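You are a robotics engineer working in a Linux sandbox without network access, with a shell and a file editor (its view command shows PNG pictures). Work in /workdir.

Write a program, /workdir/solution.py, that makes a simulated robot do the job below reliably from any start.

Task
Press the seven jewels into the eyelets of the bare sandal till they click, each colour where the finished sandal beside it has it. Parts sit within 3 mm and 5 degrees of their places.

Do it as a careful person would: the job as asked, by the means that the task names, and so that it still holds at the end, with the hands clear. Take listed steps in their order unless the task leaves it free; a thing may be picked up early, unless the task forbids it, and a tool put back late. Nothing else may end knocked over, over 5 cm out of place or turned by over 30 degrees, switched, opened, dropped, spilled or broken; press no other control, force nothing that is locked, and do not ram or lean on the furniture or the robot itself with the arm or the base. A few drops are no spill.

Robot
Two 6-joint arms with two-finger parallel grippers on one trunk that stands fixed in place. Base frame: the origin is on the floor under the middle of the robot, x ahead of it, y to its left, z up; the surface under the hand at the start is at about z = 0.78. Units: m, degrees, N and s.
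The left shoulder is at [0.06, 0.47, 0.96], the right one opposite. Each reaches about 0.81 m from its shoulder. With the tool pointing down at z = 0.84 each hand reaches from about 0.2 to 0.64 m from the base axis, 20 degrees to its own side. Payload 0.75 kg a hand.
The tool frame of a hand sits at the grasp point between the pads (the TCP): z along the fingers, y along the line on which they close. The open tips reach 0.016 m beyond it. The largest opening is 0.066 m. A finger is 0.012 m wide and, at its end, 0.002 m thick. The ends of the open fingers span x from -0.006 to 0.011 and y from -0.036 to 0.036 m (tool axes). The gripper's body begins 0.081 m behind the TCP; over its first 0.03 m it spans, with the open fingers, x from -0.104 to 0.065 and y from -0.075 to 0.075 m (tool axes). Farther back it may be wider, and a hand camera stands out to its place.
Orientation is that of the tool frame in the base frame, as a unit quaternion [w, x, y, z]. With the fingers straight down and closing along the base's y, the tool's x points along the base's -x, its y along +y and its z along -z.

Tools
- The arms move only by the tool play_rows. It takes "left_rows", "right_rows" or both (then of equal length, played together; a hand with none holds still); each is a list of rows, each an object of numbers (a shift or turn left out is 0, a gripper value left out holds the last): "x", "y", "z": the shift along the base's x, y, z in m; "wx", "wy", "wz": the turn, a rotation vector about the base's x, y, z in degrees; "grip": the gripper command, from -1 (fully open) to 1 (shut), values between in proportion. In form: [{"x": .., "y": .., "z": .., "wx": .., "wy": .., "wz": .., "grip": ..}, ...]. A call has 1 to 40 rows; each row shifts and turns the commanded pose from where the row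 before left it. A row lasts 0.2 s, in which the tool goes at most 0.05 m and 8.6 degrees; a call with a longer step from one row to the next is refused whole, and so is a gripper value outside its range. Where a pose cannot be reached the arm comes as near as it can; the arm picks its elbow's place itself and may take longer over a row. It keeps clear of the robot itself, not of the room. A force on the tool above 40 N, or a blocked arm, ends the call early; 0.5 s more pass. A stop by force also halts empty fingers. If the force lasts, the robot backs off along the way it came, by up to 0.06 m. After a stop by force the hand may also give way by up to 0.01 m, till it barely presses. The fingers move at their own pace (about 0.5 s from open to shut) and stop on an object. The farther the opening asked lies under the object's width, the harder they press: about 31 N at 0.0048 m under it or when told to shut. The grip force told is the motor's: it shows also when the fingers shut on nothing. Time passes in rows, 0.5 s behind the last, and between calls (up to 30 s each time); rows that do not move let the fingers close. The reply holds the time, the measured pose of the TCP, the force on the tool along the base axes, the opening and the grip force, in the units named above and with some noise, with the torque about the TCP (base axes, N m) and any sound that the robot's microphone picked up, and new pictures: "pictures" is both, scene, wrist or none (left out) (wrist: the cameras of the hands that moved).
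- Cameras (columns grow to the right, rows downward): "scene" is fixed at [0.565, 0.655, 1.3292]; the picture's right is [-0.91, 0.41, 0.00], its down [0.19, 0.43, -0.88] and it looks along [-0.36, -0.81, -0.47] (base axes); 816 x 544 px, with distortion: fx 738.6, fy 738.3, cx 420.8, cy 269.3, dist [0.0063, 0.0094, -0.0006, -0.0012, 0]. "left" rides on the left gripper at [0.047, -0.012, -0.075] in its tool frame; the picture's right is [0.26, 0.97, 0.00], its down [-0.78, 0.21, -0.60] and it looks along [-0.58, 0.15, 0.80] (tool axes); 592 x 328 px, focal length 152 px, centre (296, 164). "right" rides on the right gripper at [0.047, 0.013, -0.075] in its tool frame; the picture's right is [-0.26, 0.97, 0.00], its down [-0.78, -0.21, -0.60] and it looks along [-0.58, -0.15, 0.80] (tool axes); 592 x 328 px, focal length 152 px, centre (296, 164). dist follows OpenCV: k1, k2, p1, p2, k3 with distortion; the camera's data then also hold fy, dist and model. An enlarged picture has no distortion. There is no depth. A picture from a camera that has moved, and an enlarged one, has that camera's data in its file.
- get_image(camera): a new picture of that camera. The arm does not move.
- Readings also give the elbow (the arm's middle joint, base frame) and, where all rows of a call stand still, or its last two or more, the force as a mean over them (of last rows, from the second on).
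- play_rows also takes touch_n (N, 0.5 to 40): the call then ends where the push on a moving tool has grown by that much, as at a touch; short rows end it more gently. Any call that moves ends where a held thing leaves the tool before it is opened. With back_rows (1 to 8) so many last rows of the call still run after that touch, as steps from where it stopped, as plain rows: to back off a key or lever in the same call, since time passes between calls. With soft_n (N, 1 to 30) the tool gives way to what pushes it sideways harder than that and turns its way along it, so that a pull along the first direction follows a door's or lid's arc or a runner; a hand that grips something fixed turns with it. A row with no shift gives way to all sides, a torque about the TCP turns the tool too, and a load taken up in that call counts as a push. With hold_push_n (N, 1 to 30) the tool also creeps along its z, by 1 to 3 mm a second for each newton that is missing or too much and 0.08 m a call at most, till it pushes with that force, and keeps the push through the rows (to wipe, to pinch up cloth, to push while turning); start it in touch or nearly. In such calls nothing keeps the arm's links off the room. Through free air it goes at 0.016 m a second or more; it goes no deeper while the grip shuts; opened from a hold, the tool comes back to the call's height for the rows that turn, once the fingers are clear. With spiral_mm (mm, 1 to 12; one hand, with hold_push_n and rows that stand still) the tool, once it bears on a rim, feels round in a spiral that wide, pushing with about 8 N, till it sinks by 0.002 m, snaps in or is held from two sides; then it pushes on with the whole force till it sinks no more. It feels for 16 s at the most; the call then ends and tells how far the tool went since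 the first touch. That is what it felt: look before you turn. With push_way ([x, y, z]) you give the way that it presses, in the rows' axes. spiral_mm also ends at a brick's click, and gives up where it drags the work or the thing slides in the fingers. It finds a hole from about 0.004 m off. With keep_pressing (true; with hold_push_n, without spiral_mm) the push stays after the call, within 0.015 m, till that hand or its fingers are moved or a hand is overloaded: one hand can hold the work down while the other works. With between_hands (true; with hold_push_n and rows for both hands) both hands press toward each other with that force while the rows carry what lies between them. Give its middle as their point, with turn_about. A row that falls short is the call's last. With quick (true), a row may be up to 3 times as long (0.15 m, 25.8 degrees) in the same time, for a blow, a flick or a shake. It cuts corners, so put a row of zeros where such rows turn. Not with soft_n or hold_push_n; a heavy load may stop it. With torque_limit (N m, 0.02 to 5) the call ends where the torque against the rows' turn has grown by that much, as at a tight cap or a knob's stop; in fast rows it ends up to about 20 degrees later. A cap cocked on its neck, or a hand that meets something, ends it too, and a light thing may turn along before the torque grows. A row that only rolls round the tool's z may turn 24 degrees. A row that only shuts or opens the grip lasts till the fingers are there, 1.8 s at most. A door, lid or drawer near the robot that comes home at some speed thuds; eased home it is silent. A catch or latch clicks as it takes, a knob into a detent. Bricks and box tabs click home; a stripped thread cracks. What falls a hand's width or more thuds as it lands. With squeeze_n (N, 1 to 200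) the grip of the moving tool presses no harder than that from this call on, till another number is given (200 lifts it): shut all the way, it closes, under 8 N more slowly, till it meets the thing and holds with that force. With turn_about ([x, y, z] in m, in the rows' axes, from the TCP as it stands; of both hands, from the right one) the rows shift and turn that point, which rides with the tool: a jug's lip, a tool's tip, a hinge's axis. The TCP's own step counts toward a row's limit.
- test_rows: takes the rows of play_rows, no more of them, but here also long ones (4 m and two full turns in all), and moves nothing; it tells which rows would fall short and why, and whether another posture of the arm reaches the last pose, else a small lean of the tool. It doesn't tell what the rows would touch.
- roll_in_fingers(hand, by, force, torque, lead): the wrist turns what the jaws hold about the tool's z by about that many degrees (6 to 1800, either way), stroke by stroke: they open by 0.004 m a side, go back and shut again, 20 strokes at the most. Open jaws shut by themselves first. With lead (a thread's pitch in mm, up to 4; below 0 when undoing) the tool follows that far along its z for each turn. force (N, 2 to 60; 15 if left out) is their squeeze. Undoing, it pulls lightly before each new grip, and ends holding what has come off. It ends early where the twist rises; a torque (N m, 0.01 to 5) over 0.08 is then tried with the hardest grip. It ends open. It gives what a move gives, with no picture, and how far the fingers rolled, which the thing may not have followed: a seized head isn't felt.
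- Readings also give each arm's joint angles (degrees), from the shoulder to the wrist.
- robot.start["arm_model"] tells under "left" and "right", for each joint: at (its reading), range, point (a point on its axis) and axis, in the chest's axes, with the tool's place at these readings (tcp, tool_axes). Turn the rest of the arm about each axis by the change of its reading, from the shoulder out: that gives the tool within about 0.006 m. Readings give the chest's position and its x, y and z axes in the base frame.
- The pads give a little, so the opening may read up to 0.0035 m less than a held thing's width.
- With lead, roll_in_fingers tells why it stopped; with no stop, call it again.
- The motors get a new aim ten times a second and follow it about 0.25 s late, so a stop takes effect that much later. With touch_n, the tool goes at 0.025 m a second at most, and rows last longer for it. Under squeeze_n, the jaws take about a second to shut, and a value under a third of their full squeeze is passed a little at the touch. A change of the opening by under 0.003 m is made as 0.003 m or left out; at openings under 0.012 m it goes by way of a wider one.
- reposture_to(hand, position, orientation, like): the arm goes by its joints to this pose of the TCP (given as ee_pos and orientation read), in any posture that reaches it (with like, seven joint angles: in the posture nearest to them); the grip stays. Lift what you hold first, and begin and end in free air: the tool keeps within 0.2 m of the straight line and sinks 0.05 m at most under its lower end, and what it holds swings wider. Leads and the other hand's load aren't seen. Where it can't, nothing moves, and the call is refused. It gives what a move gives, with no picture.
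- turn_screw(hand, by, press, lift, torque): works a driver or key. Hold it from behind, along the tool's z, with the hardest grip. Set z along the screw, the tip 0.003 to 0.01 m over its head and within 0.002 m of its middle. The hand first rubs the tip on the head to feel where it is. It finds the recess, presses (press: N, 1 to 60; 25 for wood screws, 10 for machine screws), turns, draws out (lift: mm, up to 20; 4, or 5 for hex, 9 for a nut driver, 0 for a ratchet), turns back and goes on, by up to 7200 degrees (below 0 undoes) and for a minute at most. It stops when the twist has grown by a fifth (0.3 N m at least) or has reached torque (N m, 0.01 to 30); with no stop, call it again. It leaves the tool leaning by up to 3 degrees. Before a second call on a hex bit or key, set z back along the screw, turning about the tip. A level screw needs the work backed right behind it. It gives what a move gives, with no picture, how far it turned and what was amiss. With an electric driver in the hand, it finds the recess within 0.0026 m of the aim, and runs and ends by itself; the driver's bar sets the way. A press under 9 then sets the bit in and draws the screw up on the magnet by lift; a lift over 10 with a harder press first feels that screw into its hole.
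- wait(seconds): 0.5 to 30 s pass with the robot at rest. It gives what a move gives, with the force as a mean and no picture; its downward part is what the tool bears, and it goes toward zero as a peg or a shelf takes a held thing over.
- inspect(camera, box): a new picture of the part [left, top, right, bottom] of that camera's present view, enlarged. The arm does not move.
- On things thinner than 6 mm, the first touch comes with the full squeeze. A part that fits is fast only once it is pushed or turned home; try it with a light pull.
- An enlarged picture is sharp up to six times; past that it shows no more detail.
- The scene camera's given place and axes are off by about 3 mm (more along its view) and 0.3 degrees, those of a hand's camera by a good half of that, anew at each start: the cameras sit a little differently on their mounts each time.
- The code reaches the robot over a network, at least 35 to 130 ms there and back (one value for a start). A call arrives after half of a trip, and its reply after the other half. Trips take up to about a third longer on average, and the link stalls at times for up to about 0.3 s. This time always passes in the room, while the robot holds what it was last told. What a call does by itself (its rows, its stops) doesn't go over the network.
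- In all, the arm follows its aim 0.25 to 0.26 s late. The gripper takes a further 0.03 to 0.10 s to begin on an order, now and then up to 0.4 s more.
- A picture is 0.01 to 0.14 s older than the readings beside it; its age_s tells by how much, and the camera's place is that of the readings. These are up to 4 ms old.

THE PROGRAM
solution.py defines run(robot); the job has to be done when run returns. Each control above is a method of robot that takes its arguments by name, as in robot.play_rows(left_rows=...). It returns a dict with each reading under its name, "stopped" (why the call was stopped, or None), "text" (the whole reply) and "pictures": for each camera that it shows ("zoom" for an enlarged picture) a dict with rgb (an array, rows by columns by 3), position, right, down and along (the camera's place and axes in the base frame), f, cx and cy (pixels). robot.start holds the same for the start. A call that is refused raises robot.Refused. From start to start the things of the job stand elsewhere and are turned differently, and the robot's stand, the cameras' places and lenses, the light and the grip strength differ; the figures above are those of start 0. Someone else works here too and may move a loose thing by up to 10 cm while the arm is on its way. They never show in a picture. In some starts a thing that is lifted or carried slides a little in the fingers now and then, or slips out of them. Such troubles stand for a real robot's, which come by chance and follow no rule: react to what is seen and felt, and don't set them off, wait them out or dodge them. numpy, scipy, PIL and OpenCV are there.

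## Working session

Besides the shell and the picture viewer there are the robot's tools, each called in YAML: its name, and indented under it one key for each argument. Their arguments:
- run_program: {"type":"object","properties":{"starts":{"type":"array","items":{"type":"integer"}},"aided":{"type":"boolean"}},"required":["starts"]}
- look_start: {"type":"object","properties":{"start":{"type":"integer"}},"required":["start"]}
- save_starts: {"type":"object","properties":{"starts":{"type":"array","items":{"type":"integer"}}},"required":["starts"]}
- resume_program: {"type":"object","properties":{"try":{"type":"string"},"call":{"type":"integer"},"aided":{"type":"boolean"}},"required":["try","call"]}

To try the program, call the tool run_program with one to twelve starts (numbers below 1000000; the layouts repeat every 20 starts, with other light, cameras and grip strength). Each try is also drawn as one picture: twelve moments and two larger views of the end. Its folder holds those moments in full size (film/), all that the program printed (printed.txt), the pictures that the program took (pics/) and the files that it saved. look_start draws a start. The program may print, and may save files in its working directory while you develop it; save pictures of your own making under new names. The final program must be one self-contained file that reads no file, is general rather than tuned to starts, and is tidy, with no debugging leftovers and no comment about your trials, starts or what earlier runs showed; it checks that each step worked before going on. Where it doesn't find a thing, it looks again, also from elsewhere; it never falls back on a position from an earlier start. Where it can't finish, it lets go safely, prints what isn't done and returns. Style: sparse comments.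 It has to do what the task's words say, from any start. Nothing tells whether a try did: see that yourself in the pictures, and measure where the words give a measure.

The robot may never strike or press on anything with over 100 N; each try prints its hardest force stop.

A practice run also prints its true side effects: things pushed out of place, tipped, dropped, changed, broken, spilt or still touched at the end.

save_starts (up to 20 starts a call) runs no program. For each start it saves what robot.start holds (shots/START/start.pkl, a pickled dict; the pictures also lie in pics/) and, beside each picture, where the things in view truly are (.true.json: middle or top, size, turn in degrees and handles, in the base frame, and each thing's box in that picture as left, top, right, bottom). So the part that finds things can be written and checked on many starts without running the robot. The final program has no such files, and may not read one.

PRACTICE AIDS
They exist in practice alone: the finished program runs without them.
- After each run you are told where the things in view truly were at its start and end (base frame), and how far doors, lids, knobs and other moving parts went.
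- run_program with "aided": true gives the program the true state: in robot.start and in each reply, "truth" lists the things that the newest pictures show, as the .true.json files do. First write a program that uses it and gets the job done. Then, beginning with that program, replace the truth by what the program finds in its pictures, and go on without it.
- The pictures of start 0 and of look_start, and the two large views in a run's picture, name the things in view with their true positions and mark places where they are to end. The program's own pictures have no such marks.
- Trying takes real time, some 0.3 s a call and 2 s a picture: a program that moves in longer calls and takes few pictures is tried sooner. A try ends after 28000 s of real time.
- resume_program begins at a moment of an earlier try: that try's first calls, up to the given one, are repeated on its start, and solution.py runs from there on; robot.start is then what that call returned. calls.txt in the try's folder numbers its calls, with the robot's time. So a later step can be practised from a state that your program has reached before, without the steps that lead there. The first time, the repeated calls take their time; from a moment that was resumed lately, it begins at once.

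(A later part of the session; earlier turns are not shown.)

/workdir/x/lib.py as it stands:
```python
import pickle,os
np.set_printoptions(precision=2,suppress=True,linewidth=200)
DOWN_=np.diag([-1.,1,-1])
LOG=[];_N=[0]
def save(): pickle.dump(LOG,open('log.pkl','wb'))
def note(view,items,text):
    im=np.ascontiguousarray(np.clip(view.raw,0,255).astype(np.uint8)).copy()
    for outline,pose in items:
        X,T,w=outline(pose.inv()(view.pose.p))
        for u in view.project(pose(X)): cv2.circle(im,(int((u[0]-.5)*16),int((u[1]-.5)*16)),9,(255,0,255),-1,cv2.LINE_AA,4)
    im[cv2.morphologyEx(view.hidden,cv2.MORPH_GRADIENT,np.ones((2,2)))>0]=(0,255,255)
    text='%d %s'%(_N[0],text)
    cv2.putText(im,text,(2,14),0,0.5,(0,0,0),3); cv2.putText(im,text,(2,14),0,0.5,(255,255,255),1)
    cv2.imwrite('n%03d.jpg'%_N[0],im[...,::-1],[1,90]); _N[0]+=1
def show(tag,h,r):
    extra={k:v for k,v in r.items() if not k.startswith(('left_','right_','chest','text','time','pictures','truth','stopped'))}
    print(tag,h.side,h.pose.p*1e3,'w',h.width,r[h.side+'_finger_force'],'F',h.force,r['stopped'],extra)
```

```bash
cd /workdir && ls && ls src x && cat build.py && cat src/a_base.py src/b_view.py
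```

```text
a1.py
a2.py
a3.py
a4.py
a5.py
a6.py
build.py
dev.py
e1.py
e2.py
e3.py
e4.py
exlib.py
j1.py
j2.py
j3.py
j4.py
kin.py
mont.py
pics
runs
shots
solution.py
src
start0
t.py
t2.py
v
x
src:
a_base.py
b_view.py
c_arm.py
d_jewel.py
e_strap.py
f_hand.py

x:
e5.py
e6.py
e7.py
e8.py
e9.py
lib.py
import glob,sys
s=''.join(open(f).read() for f in sorted(glob.glob('/workdir/src/*.py')) if len(sys.argv)<2 or 'z_' not in f)
if len(sys.argv)>1: s+='\n\n'+open('/workdir/x/lib.py').read()+'\n\n'+open(sys.argv[1]).read()
open('/workdir/solution.py','w').write(s)
import functools
import itertools

import cv2
import numpy as np
from scipy.optimize import least_squares
from scipy.spatial.transform import Rotation

MM = 1e-3
UP = np.array([0.0, 0.0, 1.0])


def unit(v):
    v = np.asarray(v, float)
    return v / np.maximum(np.linalg.norm(v, axis=-1, keepdims=True), 1e-12)


def norm(v):
    return float(np.linalg.norm(v))


def cross(a, b):
    return np.array([a[1] * b[2] - a[2] * b[1], a[2] * b[0] - a[0] * b[2], a[0] * b[1] - a[1] * b[0]])


def turn(w):
    return cv2.Rodrigues(np.array(w, float))[0]


def about(axis, degrees):
    return turn(unit(axis) * np.radians(degrees))


def turn_of(R):
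    return Rotation.from_matrix(R).as_rotvec()


def angle(a, b):
    return float(np.degrees(np.arccos(np.clip(unit(a) @ unit(b), -1, 1))))


def turn_onto(a, b):
    """Smallest rotation that takes direction a to direction b."""
    w = cross(unit(a), unit(b))
    return about(w if norm(w) > 1e-9 else frame_along(a)[:, 0], angle(a, b))


def frame_along(z, x_hint=None):
    z = unit(z)
    if x_hint is None or norm(cross(z, x_hint)) < 1e-6:
        x_hint = np.eye(3)[np.argmin(np.abs(z))]
    y = unit(cross(z, x_hint))
    return np.column_stack([cross(y, z), y, z])


class Pose:
    def __init__(self, R=np.eye(3), p=(0, 0, 0)):
        self.R, self.p = np.array(R, float), np.array(p, float)

    def __call__(self, points):
        return np.asarray(points) @ self.R.T + self.p

    def __mul__(self, other):
        return Pose(self.R @ other.R, self(other.p))

    def inv(self):
        return Pose(self.R.T, -self.R.T @ self.p)

    def shifted(self, d):
        return Pose(self.R, self.p + d)

    def to(self, other):
        """Shift and rotation vector that lead to the other pose."""
        return np.r_[other.p - self.p, turn_of(other.R @ self.R.T)]

    def moved(self, step):
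        return Pose(turn(step[3:]) @ self.R, self.p + step[:3])

    @property
    def z(self):
        return self.R[:, 2]


def pose_of_picture(pic):
    R = np.column_stack([pic["right"], pic["down"], pic["along"]])
    return Pose(Rotation.from_matrix(R).as_matrix(), pic["position"])


# ---------------------------------------------------------------- pictures

CONTRAST = np.array([[0.15, 0.15, 0.08], [0.8, -0.8, 0.0], [0.4, 0.4, -0.8]], np.float32)


class View:
    """A picture with its camera's pose, and a mask of what the own fingers hide."""

    def __init__(self, rgb, f, centre, pose):
        self.raw, self.f, self.c, self.pose = rgb, float(f), np.array(centre, float), pose
        self.rgb = cv2.GaussianBlur(rgb.astype(np.float32), (0, 0), 0.7)
        self.size = np.array(rgb.shape[1::-1])
        self.hidden = np.zeros(rgb.shape[:2], np.uint8)

    def project(self, X):
        d = (np.asarray(X) - self.pose.p) @ self.pose.R
        return d[..., :2] / np.maximum(d[..., 2:], 1e-4) * self.f + self.c

    def depth(self, X):
        return (np.asarray(X) - self.pose.p) @ self.pose.z

    def ray(self, uv):
        d = (np.asarray(uv, float) - self.c) / self.f
        return unit(np.concatenate([d, np.ones_like(d[..., :1])], -1) @ self.pose.R.T)

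    def on_level(self, uv, z):
        d = self.ray(uv)
        return self.pose.p + d * (z - self.pose.p[2]) / np.minimum(d[..., 2:], -0.05)

    def sample(self, uv, image=None):
        uv = np.asarray(uv, np.float32) - 0.5
        flat = uv if uv.ndim == 3 else uv.reshape(1, -1, 2)
        out = cv2.remap(self.rgb if image is None else image, flat, None, cv2.INTER_LINEAR,
                        borderMode=cv2.BORDER_REPLICATE)
        return out if uv.ndim == 3 else out[0]

    def sees(self, uv, margin=2):
        inside = ((uv > margin) & (uv < self.size - margin)).all(-1)
        ij = np.clip(uv, 0, self.size - 1).astype(int)
        return inside & (self.hidden[ij[..., 1], ij[..., 0]] == 0)

    def hide(self, corners, margin=1.0 * MM):
        hull = cv2.convexHull(np.clip(self.project(corners), -2e4, 2e4).astype(np.int32))
        cv2.fillConvexPoly(self.hidden, hull, 1)
        cv2.polylines(self.hidden, [hull], True, 1, int(2 * margin * self.f / max(self.depth(corners).max(), 0.02)) + 1)

    def warped(self, homography, size):
        """Picture and mask of what is unseen, for a mapping from new pixels to own ones."""
        half = np.array([[1, 0, 0.5], [0, 1, 0.5], [0, 0, 1]])
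        H = np.linalg.inv(half) @ homography @ half
        flags = cv2.INTER_LINEAR | cv2.WARP_INVERSE_MAP
        rgb = cv2.warpPerspective(self.rgb, H, size, flags=flags, borderMode=cv2.BORDER_REPLICATE)
        return rgb, cv2.warpPerspective(self.hidden, H, size, flags=flags, borderValue=1)

    def matrix(self):
        return np.array([[self.f, 0, self.c[0]], [0, self.f, self.c[1]], [0, 0, 1]])

    def facing(self, X, metres_a_pixel, side):
        """The surroundings of X as a camera pointed straight at it would show them."""
        d = X - self.pose.p
        pose = Pose(frame_along(d, self.pose.R[:, 0]), self.pose.p)
        f = norm(d) / metres_a_pixel
        K = np.array([[f, 0, side / 2], [0, f, side / 2], [0, 0, 1]])
        shrink = self.f / self.depth(X) * metres_a_pixel
        source = self
        if shrink > 1.5:
            source = View(cv2.GaussianBlur(self.rgb, (0, 0), 0.35 * shrink), self.f, self.c, self.pose)
            source.hidden = self.hidden
        rgb, hidden = source.warped(self.matrix() @ self.pose.R.T @ pose.R @ np.linalg.inv(K), (side, side))
        out = View(rgb, f, (side / 2, side / 2), pose)
        out.rgb, out.hidden = rgb, hidden
        return out

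    def plan(self, z, corner, metres_a_pixel, size):
        """Top view of the level z; columns run along x and rows along y."""
        M = np.array([[metres_a_pixel, 0, corner[0]], [0, metres_a_pixel, corner[1]], [0, 0, z]])
        M[:, 2] -= self.pose.p
        rgb, hidden = self.warped(self.matrix() @ self.pose.R.T @ M, size)
        j, i = np.meshgrid(np.arange(size[0]), np.arange(size[1]))
        ahead = self.pose.z @ M
        return rgb, (hidden > 0) | (ahead[0] * j + ahead[1] * i + ahead[2] < 0.02)


def nearest_edges(view, X, tangent, reach):
    """For outline points: pixel, normal, offset of the best colour edge along it, and its strength."""
    uv = view.project(X)
    t = unit(view.project(X + 1e-4 * tangent) - uv)
    n = np.column_stack([-t[:, 1], t[:, 0]])
    step = max(0.5, reach / 10)
    s = np.arange(-reach - step, reach + 1.01 * step, step)
    at = uv[:, None] + n[:, None] * s[None, :, None]
    gap = max(0.75, 0.7 * step) * n[:, None]
    side = 1.2 * t[:, None]
    a = view.sample(at + gap + side) + view.sample(at + gap - side)
    b = view.sample(at - gap + side) + view.sample(at - gap - side)
    light = (a + b).mean(axis=(1, 2))[:, None] / 4 + 40
    g = np.linalg.norm((a - b) @ CONTRAST.T, axis=2) / 2 / light
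    peak = (g[:, 1:-1] >= g[:, :-2]) & (g[:, 1:-1] >= g[:, 2:])
    k = 1 + np.argmax(peak * np.sqrt(g[:, 1:-1]) * np.exp(-0.7 * (s[1:-1] / reach) ** 2), axis=1)
    i = np.arange(len(X))
    lo, mid, hi = g[i, k - 1], g[i, k], g[i, k + 1]
    offset = s[k] + step * np.clip(0.5 * (lo - hi) / np.minimum(lo - 2 * mid + hi, -1e-6), -1, 1)
    strength = mid * peak[i, k - 1] * view.sees(uv) * view.sees(uv + n * offset[:, None])
    return uv, n, offset, strength


def fit_outline(view, outline, pose, spread, reaches, prior=None):
    """Rigid pose whose outline lies on the picture's edges, and the share of it that does.

    outline(eye) gives points, tangents and weights as seen from eye in the model's frame;
    spread holds the six standard deviations around the prior pose, in the base's axes."""
    prior = prior or pose
    stiff = np.diag(1 / np.asarray(spread, float) ** 2)
    for reach in reaches:
        X, T, w = outline(pose.inv()(view.pose.p))
        X = pose(X)
        uv, n, offset, strength = nearest_edges(view, X, T @ pose.R.T, reach)
        d = (X - view.pose.p) @ view.pose.R
        lift = np.column_stack([n, -(n * d[:, :2]).sum(1) / d[:, 2]]) * (view.f / d[:, 2:]) @ view.pose.R.T
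        J = np.hstack([lift, np.cross(X - pose.p, lift)])
        w = w * np.clip(strength / 0.06, 0, 1)
        back = pose.to(prior)
        step = np.zeros(6)
        for width in (reach, 0.5 * reach, 0.3 * reach):
            width = max(width, 0.7)
            k = w / (1 + ((offset - J @ step) / width) ** 2) ** 2 / max(1.0, 0.1 * reach ** 2)
            step = np.linalg.solve(J.T @ (k[:, None] * J) + stiff, J.T @ (k * offset) + stiff @ back)
        pose = pose.moved(step)
    return pose, support(view, outline, pose)


def support(view, outline, pose):
    X, T, w = outline(pose.inv()(view.pose.p))
    uv, _, offset, strength = nearest_edges(view, pose(X), T @ pose.R.T, 2.5)
    seen = w * view.sees(uv)
    good = np.clip(strength / 0.06, 0, 1) / (1 + (offset / 1.2) ** 4)
    return float((seen * good).sum() / max(seen.sum(), 0.4 * w.sum()))


SECTORS = 8


def sector_of(tangents):
    return np.round(np.arctan2(tangents[:, 0], -tangents[:, 1]) / np.pi * SECTORS).astype(int) % SECTORS


def edge_sectors(rgb, hidden):
    """Strength of edges, by the direction across them."""
    tone = rgb @ CONTRAST.T / (cv2.blur(rgb.mean(2), (9, 9))[..., None] + 40)
    gx, gy = cv2.Sobel(tone, -1, 1, 0) / 4, cv2.Sobel(tone, -1, 0, 1) / 4
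    xx, yy, xy = (gx * gx).sum(2), (gy * gy).sum(2), (gx * gy).sum(2)
    strength, across = np.sqrt(xx + yy), 0.5 * np.arctan2(2 * xy, xx - yy)
    strength = strength / (strength + 0.06) * (strength > 0.8 * cv2.blur(strength, (5, 5)))
    return [np.where(hidden, 0.25, strength * np.cos(across - k * np.pi / SECTORS) ** 8).astype(np.float32)
            for k in range(SECTORS)]


def shifted(image, d):
    return cv2.warpAffine(image, np.float32([[1, 0, -d[0]], [0, 1, -d[1]]]), image.shape[::-1])


def fit_parts(view, parts, guess, within, spread):
    """Pose of a rigid thing whose separate parts, given by parts(eye), are each sought first."""
    pieces = parts(guess.inv()(view.pose.p))
    centres = np.array([X.mean(0) for X, _, _ in pieces])
    pixel, reach = 0.5 * MM, int(within / 0.5e-3) + 8
    near = view.facing(guess(centres.mean(0)), pixel, 2 * (reach + 130))
    edges = edge_sectors(near.rgb, near.hidden > 0)
    maps = []
    for X, T, _ in pieces:
        uv = near.project(guess(X))
        sectors = sector_of(near.project(guess(X + 1e-4 * T)) - uv)
        corners = np.clip(uv, reach, near.size - reach - 1).astype(int) - reach
        maps.append(sum(edges[s][v:v + 2 * reach + 1, u:u + 2 * reach + 1] for (u, v), s in zip(corners, sectors)) / len(X))
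    loose = [cv2.GaussianBlur(cv2.dilate(m, np.ones((5, 5))), (0, 0), 1) for m in maps]
    spots = near.project(guess(centres))
    arms = spots - spots.mean(0)
    options = []
    for roll in np.unique(np.round(np.linspace(-2, 2, 9) * spread[5], 2)):
        for growth in np.linspace(-1.3, 1.3, 7) * within / view.depth(guess.p):
            moves = growth * arms + roll * arms[:, ::-1] * [-1, 1]
            _, score, _, at = cv2.minMaxLoc(sum(shifted(m, d) for m, d in zip(loose, moves)))
            options.append((score, at + moves))
    found, trust = [], []
    v, u = np.mgrid[:2 * reach + 1, :2 * reach + 1]
    for m, spot, at in zip(maps, spots, max(options, key=lambda option: option[0])[1]):
        _, score, _, peak = cv2.minMaxLoc(m * (np.hypot(u - at[0], v - at[1]) < 5))
        found.append(spot + peak - reach)
        trust.append(max(score - 0.27, 0.0) * 4)

    def misfit(step):
        gaps = (near.project(guess.moved(step)(centres)) - found) * np.array(trust)[:, None]
        return np.r_[gaps.ravel(), step / spread]

    pose = guess.moved(least_squares(misfit, np.zeros(6), loss="soft_l1", x_scale=spread).x)
    reaches = [max(2.0, r * MM * view.f / view.depth(pose.p)) for r in (1.2, 1.0, 0.7, 0.5, 0.4)]
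    return fit_outline(view, lambda eye: joined(parts(eye)), pose, spread, reaches, guess)


def circle(centre, radius, count):
    a = np.arange(count) * 2 * np.pi / count
    ring = np.column_stack([np.cos(a), np.sin(a), 0 * a])
    return centre + radius * ring, np.column_stack([-ring[:, 1], ring[:, 0], 0 * a]), np.ones(count)


def line(a, b, count):
    a, b = np.asarray(a, float), np.asarray(b, float)
    s = (np.arange(count)[:, None] + 0.5) / count
    return a + s * (b - a), np.tile(unit(b - a), (count, 1)), np.ones(count)


def joined(parts):
    return tuple(np.concatenate(column) for column in zip(*parts))
```

```bash
cd /workdir && cat src/c_arm.py src/d_jewel.py
```

```text
# ---------------------------------------------------------------- arms

JOINTS = [0, 1, 3, 4, 5, 6]
FULL_OPENING = 0.066


class Chain:
    """Kinematics of one arm."""

    def __init__(self, model, chest):
        self.at = np.radians(np.array(model["at"])[JOINTS])
        self.range = np.radians(np.array(model["range"])[JOINTS])
        self.points = chest(np.array(model["point"])[JOINTS])
        self.axes = unit(np.array(model["axis"])[JOINTS]) @ chest.R.T
        self.tool = chest * Pose(Rotation.from_matrix(np.array(model["tool_axes"]).T).as_matrix(), model["tcp"])
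        self.shoulder = self.points[1]

    def forward(self, q):
        R, t, points, axes = np.eye(3), np.zeros(3), [], []
        for point, axis, change in zip(self.points, self.axes, q - self.at):
            points.append(R @ point + t)
            axes.append(R @ axis)
            R = R @ turn(axis * change)
            t = points[-1] - R @ point
        pose = Pose(R, t) * self.tool
        return pose, np.vstack([np.cross(axes, pose.p - np.array(points)).T, np.transpose(axes)])

    def inverse(self, pose, q):
        """Joint angles for the pose, found from q on, and what remains of the way."""
        q = np.array(q, float)
        for _ in range(40):
            now, J = self.forward(q)
            miss = now.to(pose)
            if np.abs(miss).max() < 1e-6:
                break
            step = np.linalg.solve(J.T @ J + (1e-7 + 0.01 * miss @ miss) * np.eye(6), J.T @ miss)
            q += step / max(1.0, np.abs(step).max() / 0.5)
        return q, norm(miss)

    def posture(self, pose):
        """Elbow-up joint angles for the pose, or None if it is not well within reach."""
        wrist = pose.p - 0.2 * pose.z - self.shoulder
        if norm(wrist) > 0.66:
            return None
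        before = self.tool.p - 0.2 * self.tool.z - self.shoulder
        swing = np.arctan2(wrist[1], wrist[0]) - np.arctan2(before[1], before[0])
        q = np.array([self.at[0] + swing * self.axes[0, 2], 0.3, 1.3, 0.0, 1.3, 0.0])
        now = self.forward(q)[0]
        roll = turn_of(now.R.T @ turn_onto(pose.z, now.z) @ pose.R)[2]
        q[5] = roll * np.sign(self.axes[5] @ self.tool.z)
        q, miss = self.inverse(pose, q)
        q[3:] = (q[3:] + np.pi) % (2 * np.pi) - np.pi
        if q[4] < 0:
            q[3:] = q[3] - np.pi * np.sign(q[3]), -q[4], q[5] - np.pi * np.sign(q[5])
        inside = (q > self.range[:, 0] + 0.12).all() and (q < self.range[:, 1] - 0.08).all()
        return q if miss < 1e-4 and inside and q[2] > np.radians(30) and q[4] > np.radians(12) else None


class Arm:
    """Moves one arm exactly, by leading each joint's command by what its friction holds back."""

    def __init__(self, robot, side):
        start = robot.start
        self.robot, self.side = robot, side
        self.chain = Chain(start["arm_model"][side], Pose(np.array(start["chest axes"]).T, start["chest position"]))
        self.lead = np.zeros(6)
        self.read(start)

    def read(self, reply):
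        w, x, y, z = reply[self.side + "_orientation"]
        self.pose = Pose(Rotation.from_quat([x, y, z, w]).as_matrix(), reply[self.side + "_ee_pos"])
        q = np.radians(np.array(reply[self.side + "_joint angles"])[JOINTS])
        model, J = self.chain.forward(q)
        weight = np.array([9.0, 9.0, 9.0, 1.0, 1.0, 1.0])
        self.q = q + np.linalg.solve(J.T @ (weight[:, None] * J) + np.eye(6), J.T @ (weight * model.to(self.pose)))
        self.width = reply[self.side + "_gripper_width"]
        self.force = np.array(reply.get(self.side + "_mean force", reply[self.side + "_contact_force"]))

    def slack(self):
        out = norm((self.pose.p - self.chain.shoulder)[:2])
        return np.radians([0.13, 0.2 + 1.1 * out, 0.42, 0.17, 0.25, 0.1])

    def play(self, poses, grip=None, rest=0, **options):
        rows = []
        for a, b in zip(poses, poses[1:]):
            step = a.to(b)
            parts = int(max(norm(step[:3]) / 0.049, np.degrees(norm(step[3:])) / 8.5)) + 1
            values = np.r_[step[:3], np.degrees(step[3:])] / parts
            rows += [dict(zip(("x", "y", "z", "wx", "wy", "wz"), map(float, values))) for _ in range(parts)]
        rows += [{} for _ in range(rest)]
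        if grip is not None:
            rows[0]["grip"] = float(grip)
        for k in range(0, len(rows), 40):
            reply = self.robot.play_rows(**{self.side + "_rows": rows[k:k + 40]}, **options)
            self.read(reply)
        return reply

    def near_posture(self, goal):
        """Joint angles for a goal close by; joints that hardly need to move are left where they stick."""
        q = self.chain.inverse(goal, self.q)[0]
        stays = np.abs(q - self.q) < np.radians([0.05, 0.05, 0.6, 0.1, 0.05, 0.4])
        J = self.chain.forward(q)[1] * np.array([1, 1, 1, 0.03, 0.03, 0.03])[:, None]
        back = (self.q - q) * stays
        free = J * ~stays
        return q + back - np.linalg.solve(free.T @ free + 1e-5 * np.eye(6), free.T @ J @ back)

    def move(self, goal, pace=0.035, rest=1, **options):
        q0, q1 = self.q, self.chain.posture(goal)
        if q1 is None or norm(q1 - q0) < 0.5:
            q1 = self.near_posture(goal)
        p0, p1 = self.chain.forward(q0)[0].p, self.chain.forward(q1)[0].p
        count = int(max(norm(p1 - p0) / pace, np.abs(q1 - q0).max() / 0.13)) + 1
        track = [q0]
        for s in np.r_[np.arange(1, count), count - 0.35, count - 0.1, count] / count:
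            q = q0 + s * (q1 - q0)
            track.append(self.chain.inverse(Pose(self.chain.forward(q)[0].R, p0 + s * (p1 - p0)), q)[0])
        slack, lead = self.slack(), self.lead
        aims = [q0 + lead]
        for before, q in zip(track, track[1:]):
            lead = np.clip(lead + 40 * (q - before), -slack, slack)
            if len(aims) == 1:
                aims.append(q0 + 0.5 * (self.lead + lead))
            aims.append(q + lead)
        reply = self.play([self.chain.forward(q)[0] for q in aims], rest=rest, **options)
        self.lead = np.clip(aims[-1] - self.q, -slack, slack) if norm(q1 - q0) < 0.05 else lead
        self.trace = q1 - q0, q1 - self.q
        return reply


# ---------------------------------------------------------------- jewels

# Radius and height of a jewel from the pin's tip to the stone's top, about the middle of its brass cup.
PROFILE = MM * np.array([(0, -11.25), (1.3, -11.25), (2.4, -9.85), (2.4, -8.75), (2.1, -8.25), (2.1, -4.25),
                         (7.3, -4.25), (8, -3.55), (8, 4.25), (6.9, 4.25), (6.6, 6.3), (4.2, 8.1), (0, 8.1)])
RIM, STONE = 8, 9


def radius_at(z):
    return np.interp(z, PROFILE[:, 1] + 1e-8 * np.arange(len(PROFILE)), PROFILE[:, 0], left=-1, right=-1)


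def jewel_outline(eye):
    """Edges of a jewel that show from eye."""
    far, azimuth = np.hypot(eye[0], eye[1]), np.arctan2(eye[1], eye[0])
    run = np.diff(PROFILE, axis=0)
    normal = unit(np.column_stack([run[:, 1], -run[:, 0]]))
    level = normal[:, 0] * PROFILE[:-1, 0] + normal[:, 1] * (PROFILE[:-1, 1] - eye[2])
    parts = []
    for k, (r, z) in enumerate(PROFILE[1:-1], 1):
        X, T, w = circle((0, 0, z), r, int(r / 0.13e-3))
        towards = X[:, :2] @ eye[:2] / r
        below, above = normal[k - 1, 0] * towards > level[k - 1], normal[k, 0] * towards > level[k]
        keep = (below | above) if k == STONE or (k == RIM and eye[2] < z) else below != above
        parts.append((X[keep], T[keep], w[keep]))
    for k in np.flatnonzero(np.abs(level) < normal[:, 0] * far):
        for sign in (-1, 1):
            a = azimuth + sign * np.arccos(level[k] / (normal[k, 0] * far))
            ends = PROFILE[k:k + 2, [0, 0, 1]] * [np.cos(a), np.sin(a), 1]
            parts.append(line(*ends, int(norm(run[k]) / 0.8e-3 + 0.7)))
    X, T, w = joined(parts)
    path = X[:, None] + unit(eye - X)[:, None] * MM * np.arange(1, 20, 1.3)[:, None]
    shown = ~(np.hypot(path[..., 0], path[..., 1]) < radius_at(path[..., 2]) - 0.15 * MM).any(1)
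    return X[shown], T[shown], w[shown]


def jewel_faces(eye, points):
    """What the lines of sight through these points meet first: 0 nothing, 1 brass, 2 the stone."""
    path = points[:, None] - unit(eye - points)[:, None] * MM * np.arange(-13, 13, 0.4)[:, None]
    inside = np.hypot(path[..., 0], path[..., 1]) < radius_at(path[..., 2])
    height = path[np.arange(len(points)), inside.argmax(1), 2]
    return inside.any(1) * (1 + (height > PROFILE[STONE, 1]))


def brass_map(rgb):
    r, g, b = np.moveaxis(np.log(rgb + 6), -1, 0)
    return np.clip((g - b - 0.25) / 0.8, 0, 1) * np.clip((r - g + 0.12) / 0.12, 0, 1)


GRAIN, STAMP = 0.7 * MM, 41


@functools.lru_cache(maxsize=None)
def jewel_stamps():
    """Look of a jewel for axes spread evenly round a camera: axis, brass filter, edge pixels and their sectors."""
    stamps = []
    grid = (np.mgrid[:STAMP, :STAMP][::-1].reshape(2, -1).T - STAMP // 2) * GRAIN
    for tilt in np.radians(np.arange(0, 181, 18)):
        count = max(1, round(24 * np.sin(tilt)))
        R = about([0, 1, 0], np.degrees(tilt))
        eye = np.array([0, 0, -0.15]) @ R
        faces = jewel_faces(eye, np.column_stack([grid, np.zeros(len(grid))]) @ R).reshape(STAMP, STAMP)
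        brass, stone = (faces == 1) * 1.0, (faces == 2) * 1.0
        around = cv2.dilate(brass + stone, np.ones((7, 7))) - brass + stone
        weights = (brass / brass.sum() - around / around.sum()).astype(np.float32)
        X, T, _ = jewel_outline(eye)
        for roll in np.arange(count) * 360 / count:
            Q = about(UP, roll) @ R
            x, t = X[::2] @ Q.T, T[::2] @ Q.T
            pixels = np.round(x[:, :2] * 0.15 / (0.15 + x[:, 2:]) / GRAIN).astype(int) + STAMP // 2
            spin = cv2.getRotationMatrix2D((STAMP // 2, STAMP // 2), -roll, 1)
            stamps.append((Q[:, 2], cv2.warpAffine(weights, spin, (STAMP, STAMP)), pixels, sector_of(t)))
    return stamps


def jewel_guesses(view, place, within, axis=None, cone=180, count=7):
    """Rough poses of a jewel near place, the likeliest first."""
    span = 2 * int(within / GRAIN) + 1
    near = view.facing(place, GRAIN, span + STAMP - 1)
    hidden = near.hidden > 0
    brass = np.where(hidden, 0.2, brass_map(near.rgb)).astype(np.float32)
    edges = edge_sectors(near.rgb, hidden)
    found = []
    for direction, weights, pixels, sectors in jewel_stamps():
        direction = near.pose.R @ direction
        if axis is None or angle(direction, axis) < cone:
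            score = sum(edges[s][v:v + span, u:u + span] for (u, v), s in zip(pixels, sectors)) / len(pixels)
            _, best, _, at = cv2.minMaxLoc(score + 0.6 * cv2.matchTemplate(brass, weights, cv2.TM_CCORR))
            spot = near.pose.p + near.ray(np.array(at) + STAMP / 2) * norm(place - near.pose.p)
            found.append((best, Pose(frame_along(direction), spot)))
    picked = []
    for score, pose in sorted(found, key=lambda item: -item[0]):
        if len(picked) < count and all(angle(pose.z, p.z) > 20 or norm(pose.p - p.p) > 5 * MM for _, p in picked):
            picked.append((score, pose))
    return [pose for score, pose in picked if score > 0.7 * picked[0][0]]


class Jewel:
    """A jewel's pose as one picture shows it, with how well it fits and its stone's tone."""

    def __init__(self, view, guess, spread, prior=None):
        pixel = max(norm(guess.p - view.pose.p) / view.f, 0.2 * MM)
        near = view.facing(guess.p, pixel, 2 * int(0.02 / pixel))
        reaches = [max(2.0, r * MM / pixel) for r in (2.2, 1.8, 1.4, 1.0, 0.8, 0.6, 0.4, 0.4)]
        self.pose, self.fit = fit_outline(near, jewel_outline, guess, spread, reaches, prior)
        self.eye = view.pose.p
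        grid = np.mgrid[-14:14.1:0.7, -14:14.1:0.7].reshape(2, -1).T * MM
        points = self.pose.p + grid @ near.pose.R[:, :2].T
        faces = jewel_faces(self.pose.inv()(self.eye), self.pose.inv()(points))
        uv = near.project(points)
        rgb, seen = near.sample(uv), near.sees(uv)
        brass = brass_map(rgb)
        cup, stone = seen & (faces == 1), seen & (faces == 2)
        self.shown = float(seen[faces > 0].mean()) if faces.any() else 0.0
        self.tone = np.median(rgb[stone], axis=0) if stone.sum() > 40 else None
        wrong = (1 - np.clip(2 * brass[cup], 0, 1)).sum() + np.clip(2 * brass[stone] - 0.6, 0, 1).sum()
        self.score = self.fit - wrong / max(cup.sum() + stone.sum(), 1) - max(0.0, 0.6 - self.shown)
        if cup.sum() < 20 or brass[cup].mean() < 0.35:
            self.score -= 0.4


def find_jewel(view, place, within, axis=None, cone=180, depth=0.012):
    """The jewel near place that fits best."""
    guesses = jewel_guesses(view, place, within, axis, cone)
    return max((Jewel(view, g, [depth] * 3 + [0.5] * 3) for g in guesses), key=lambda j: j.score, default=None)
```

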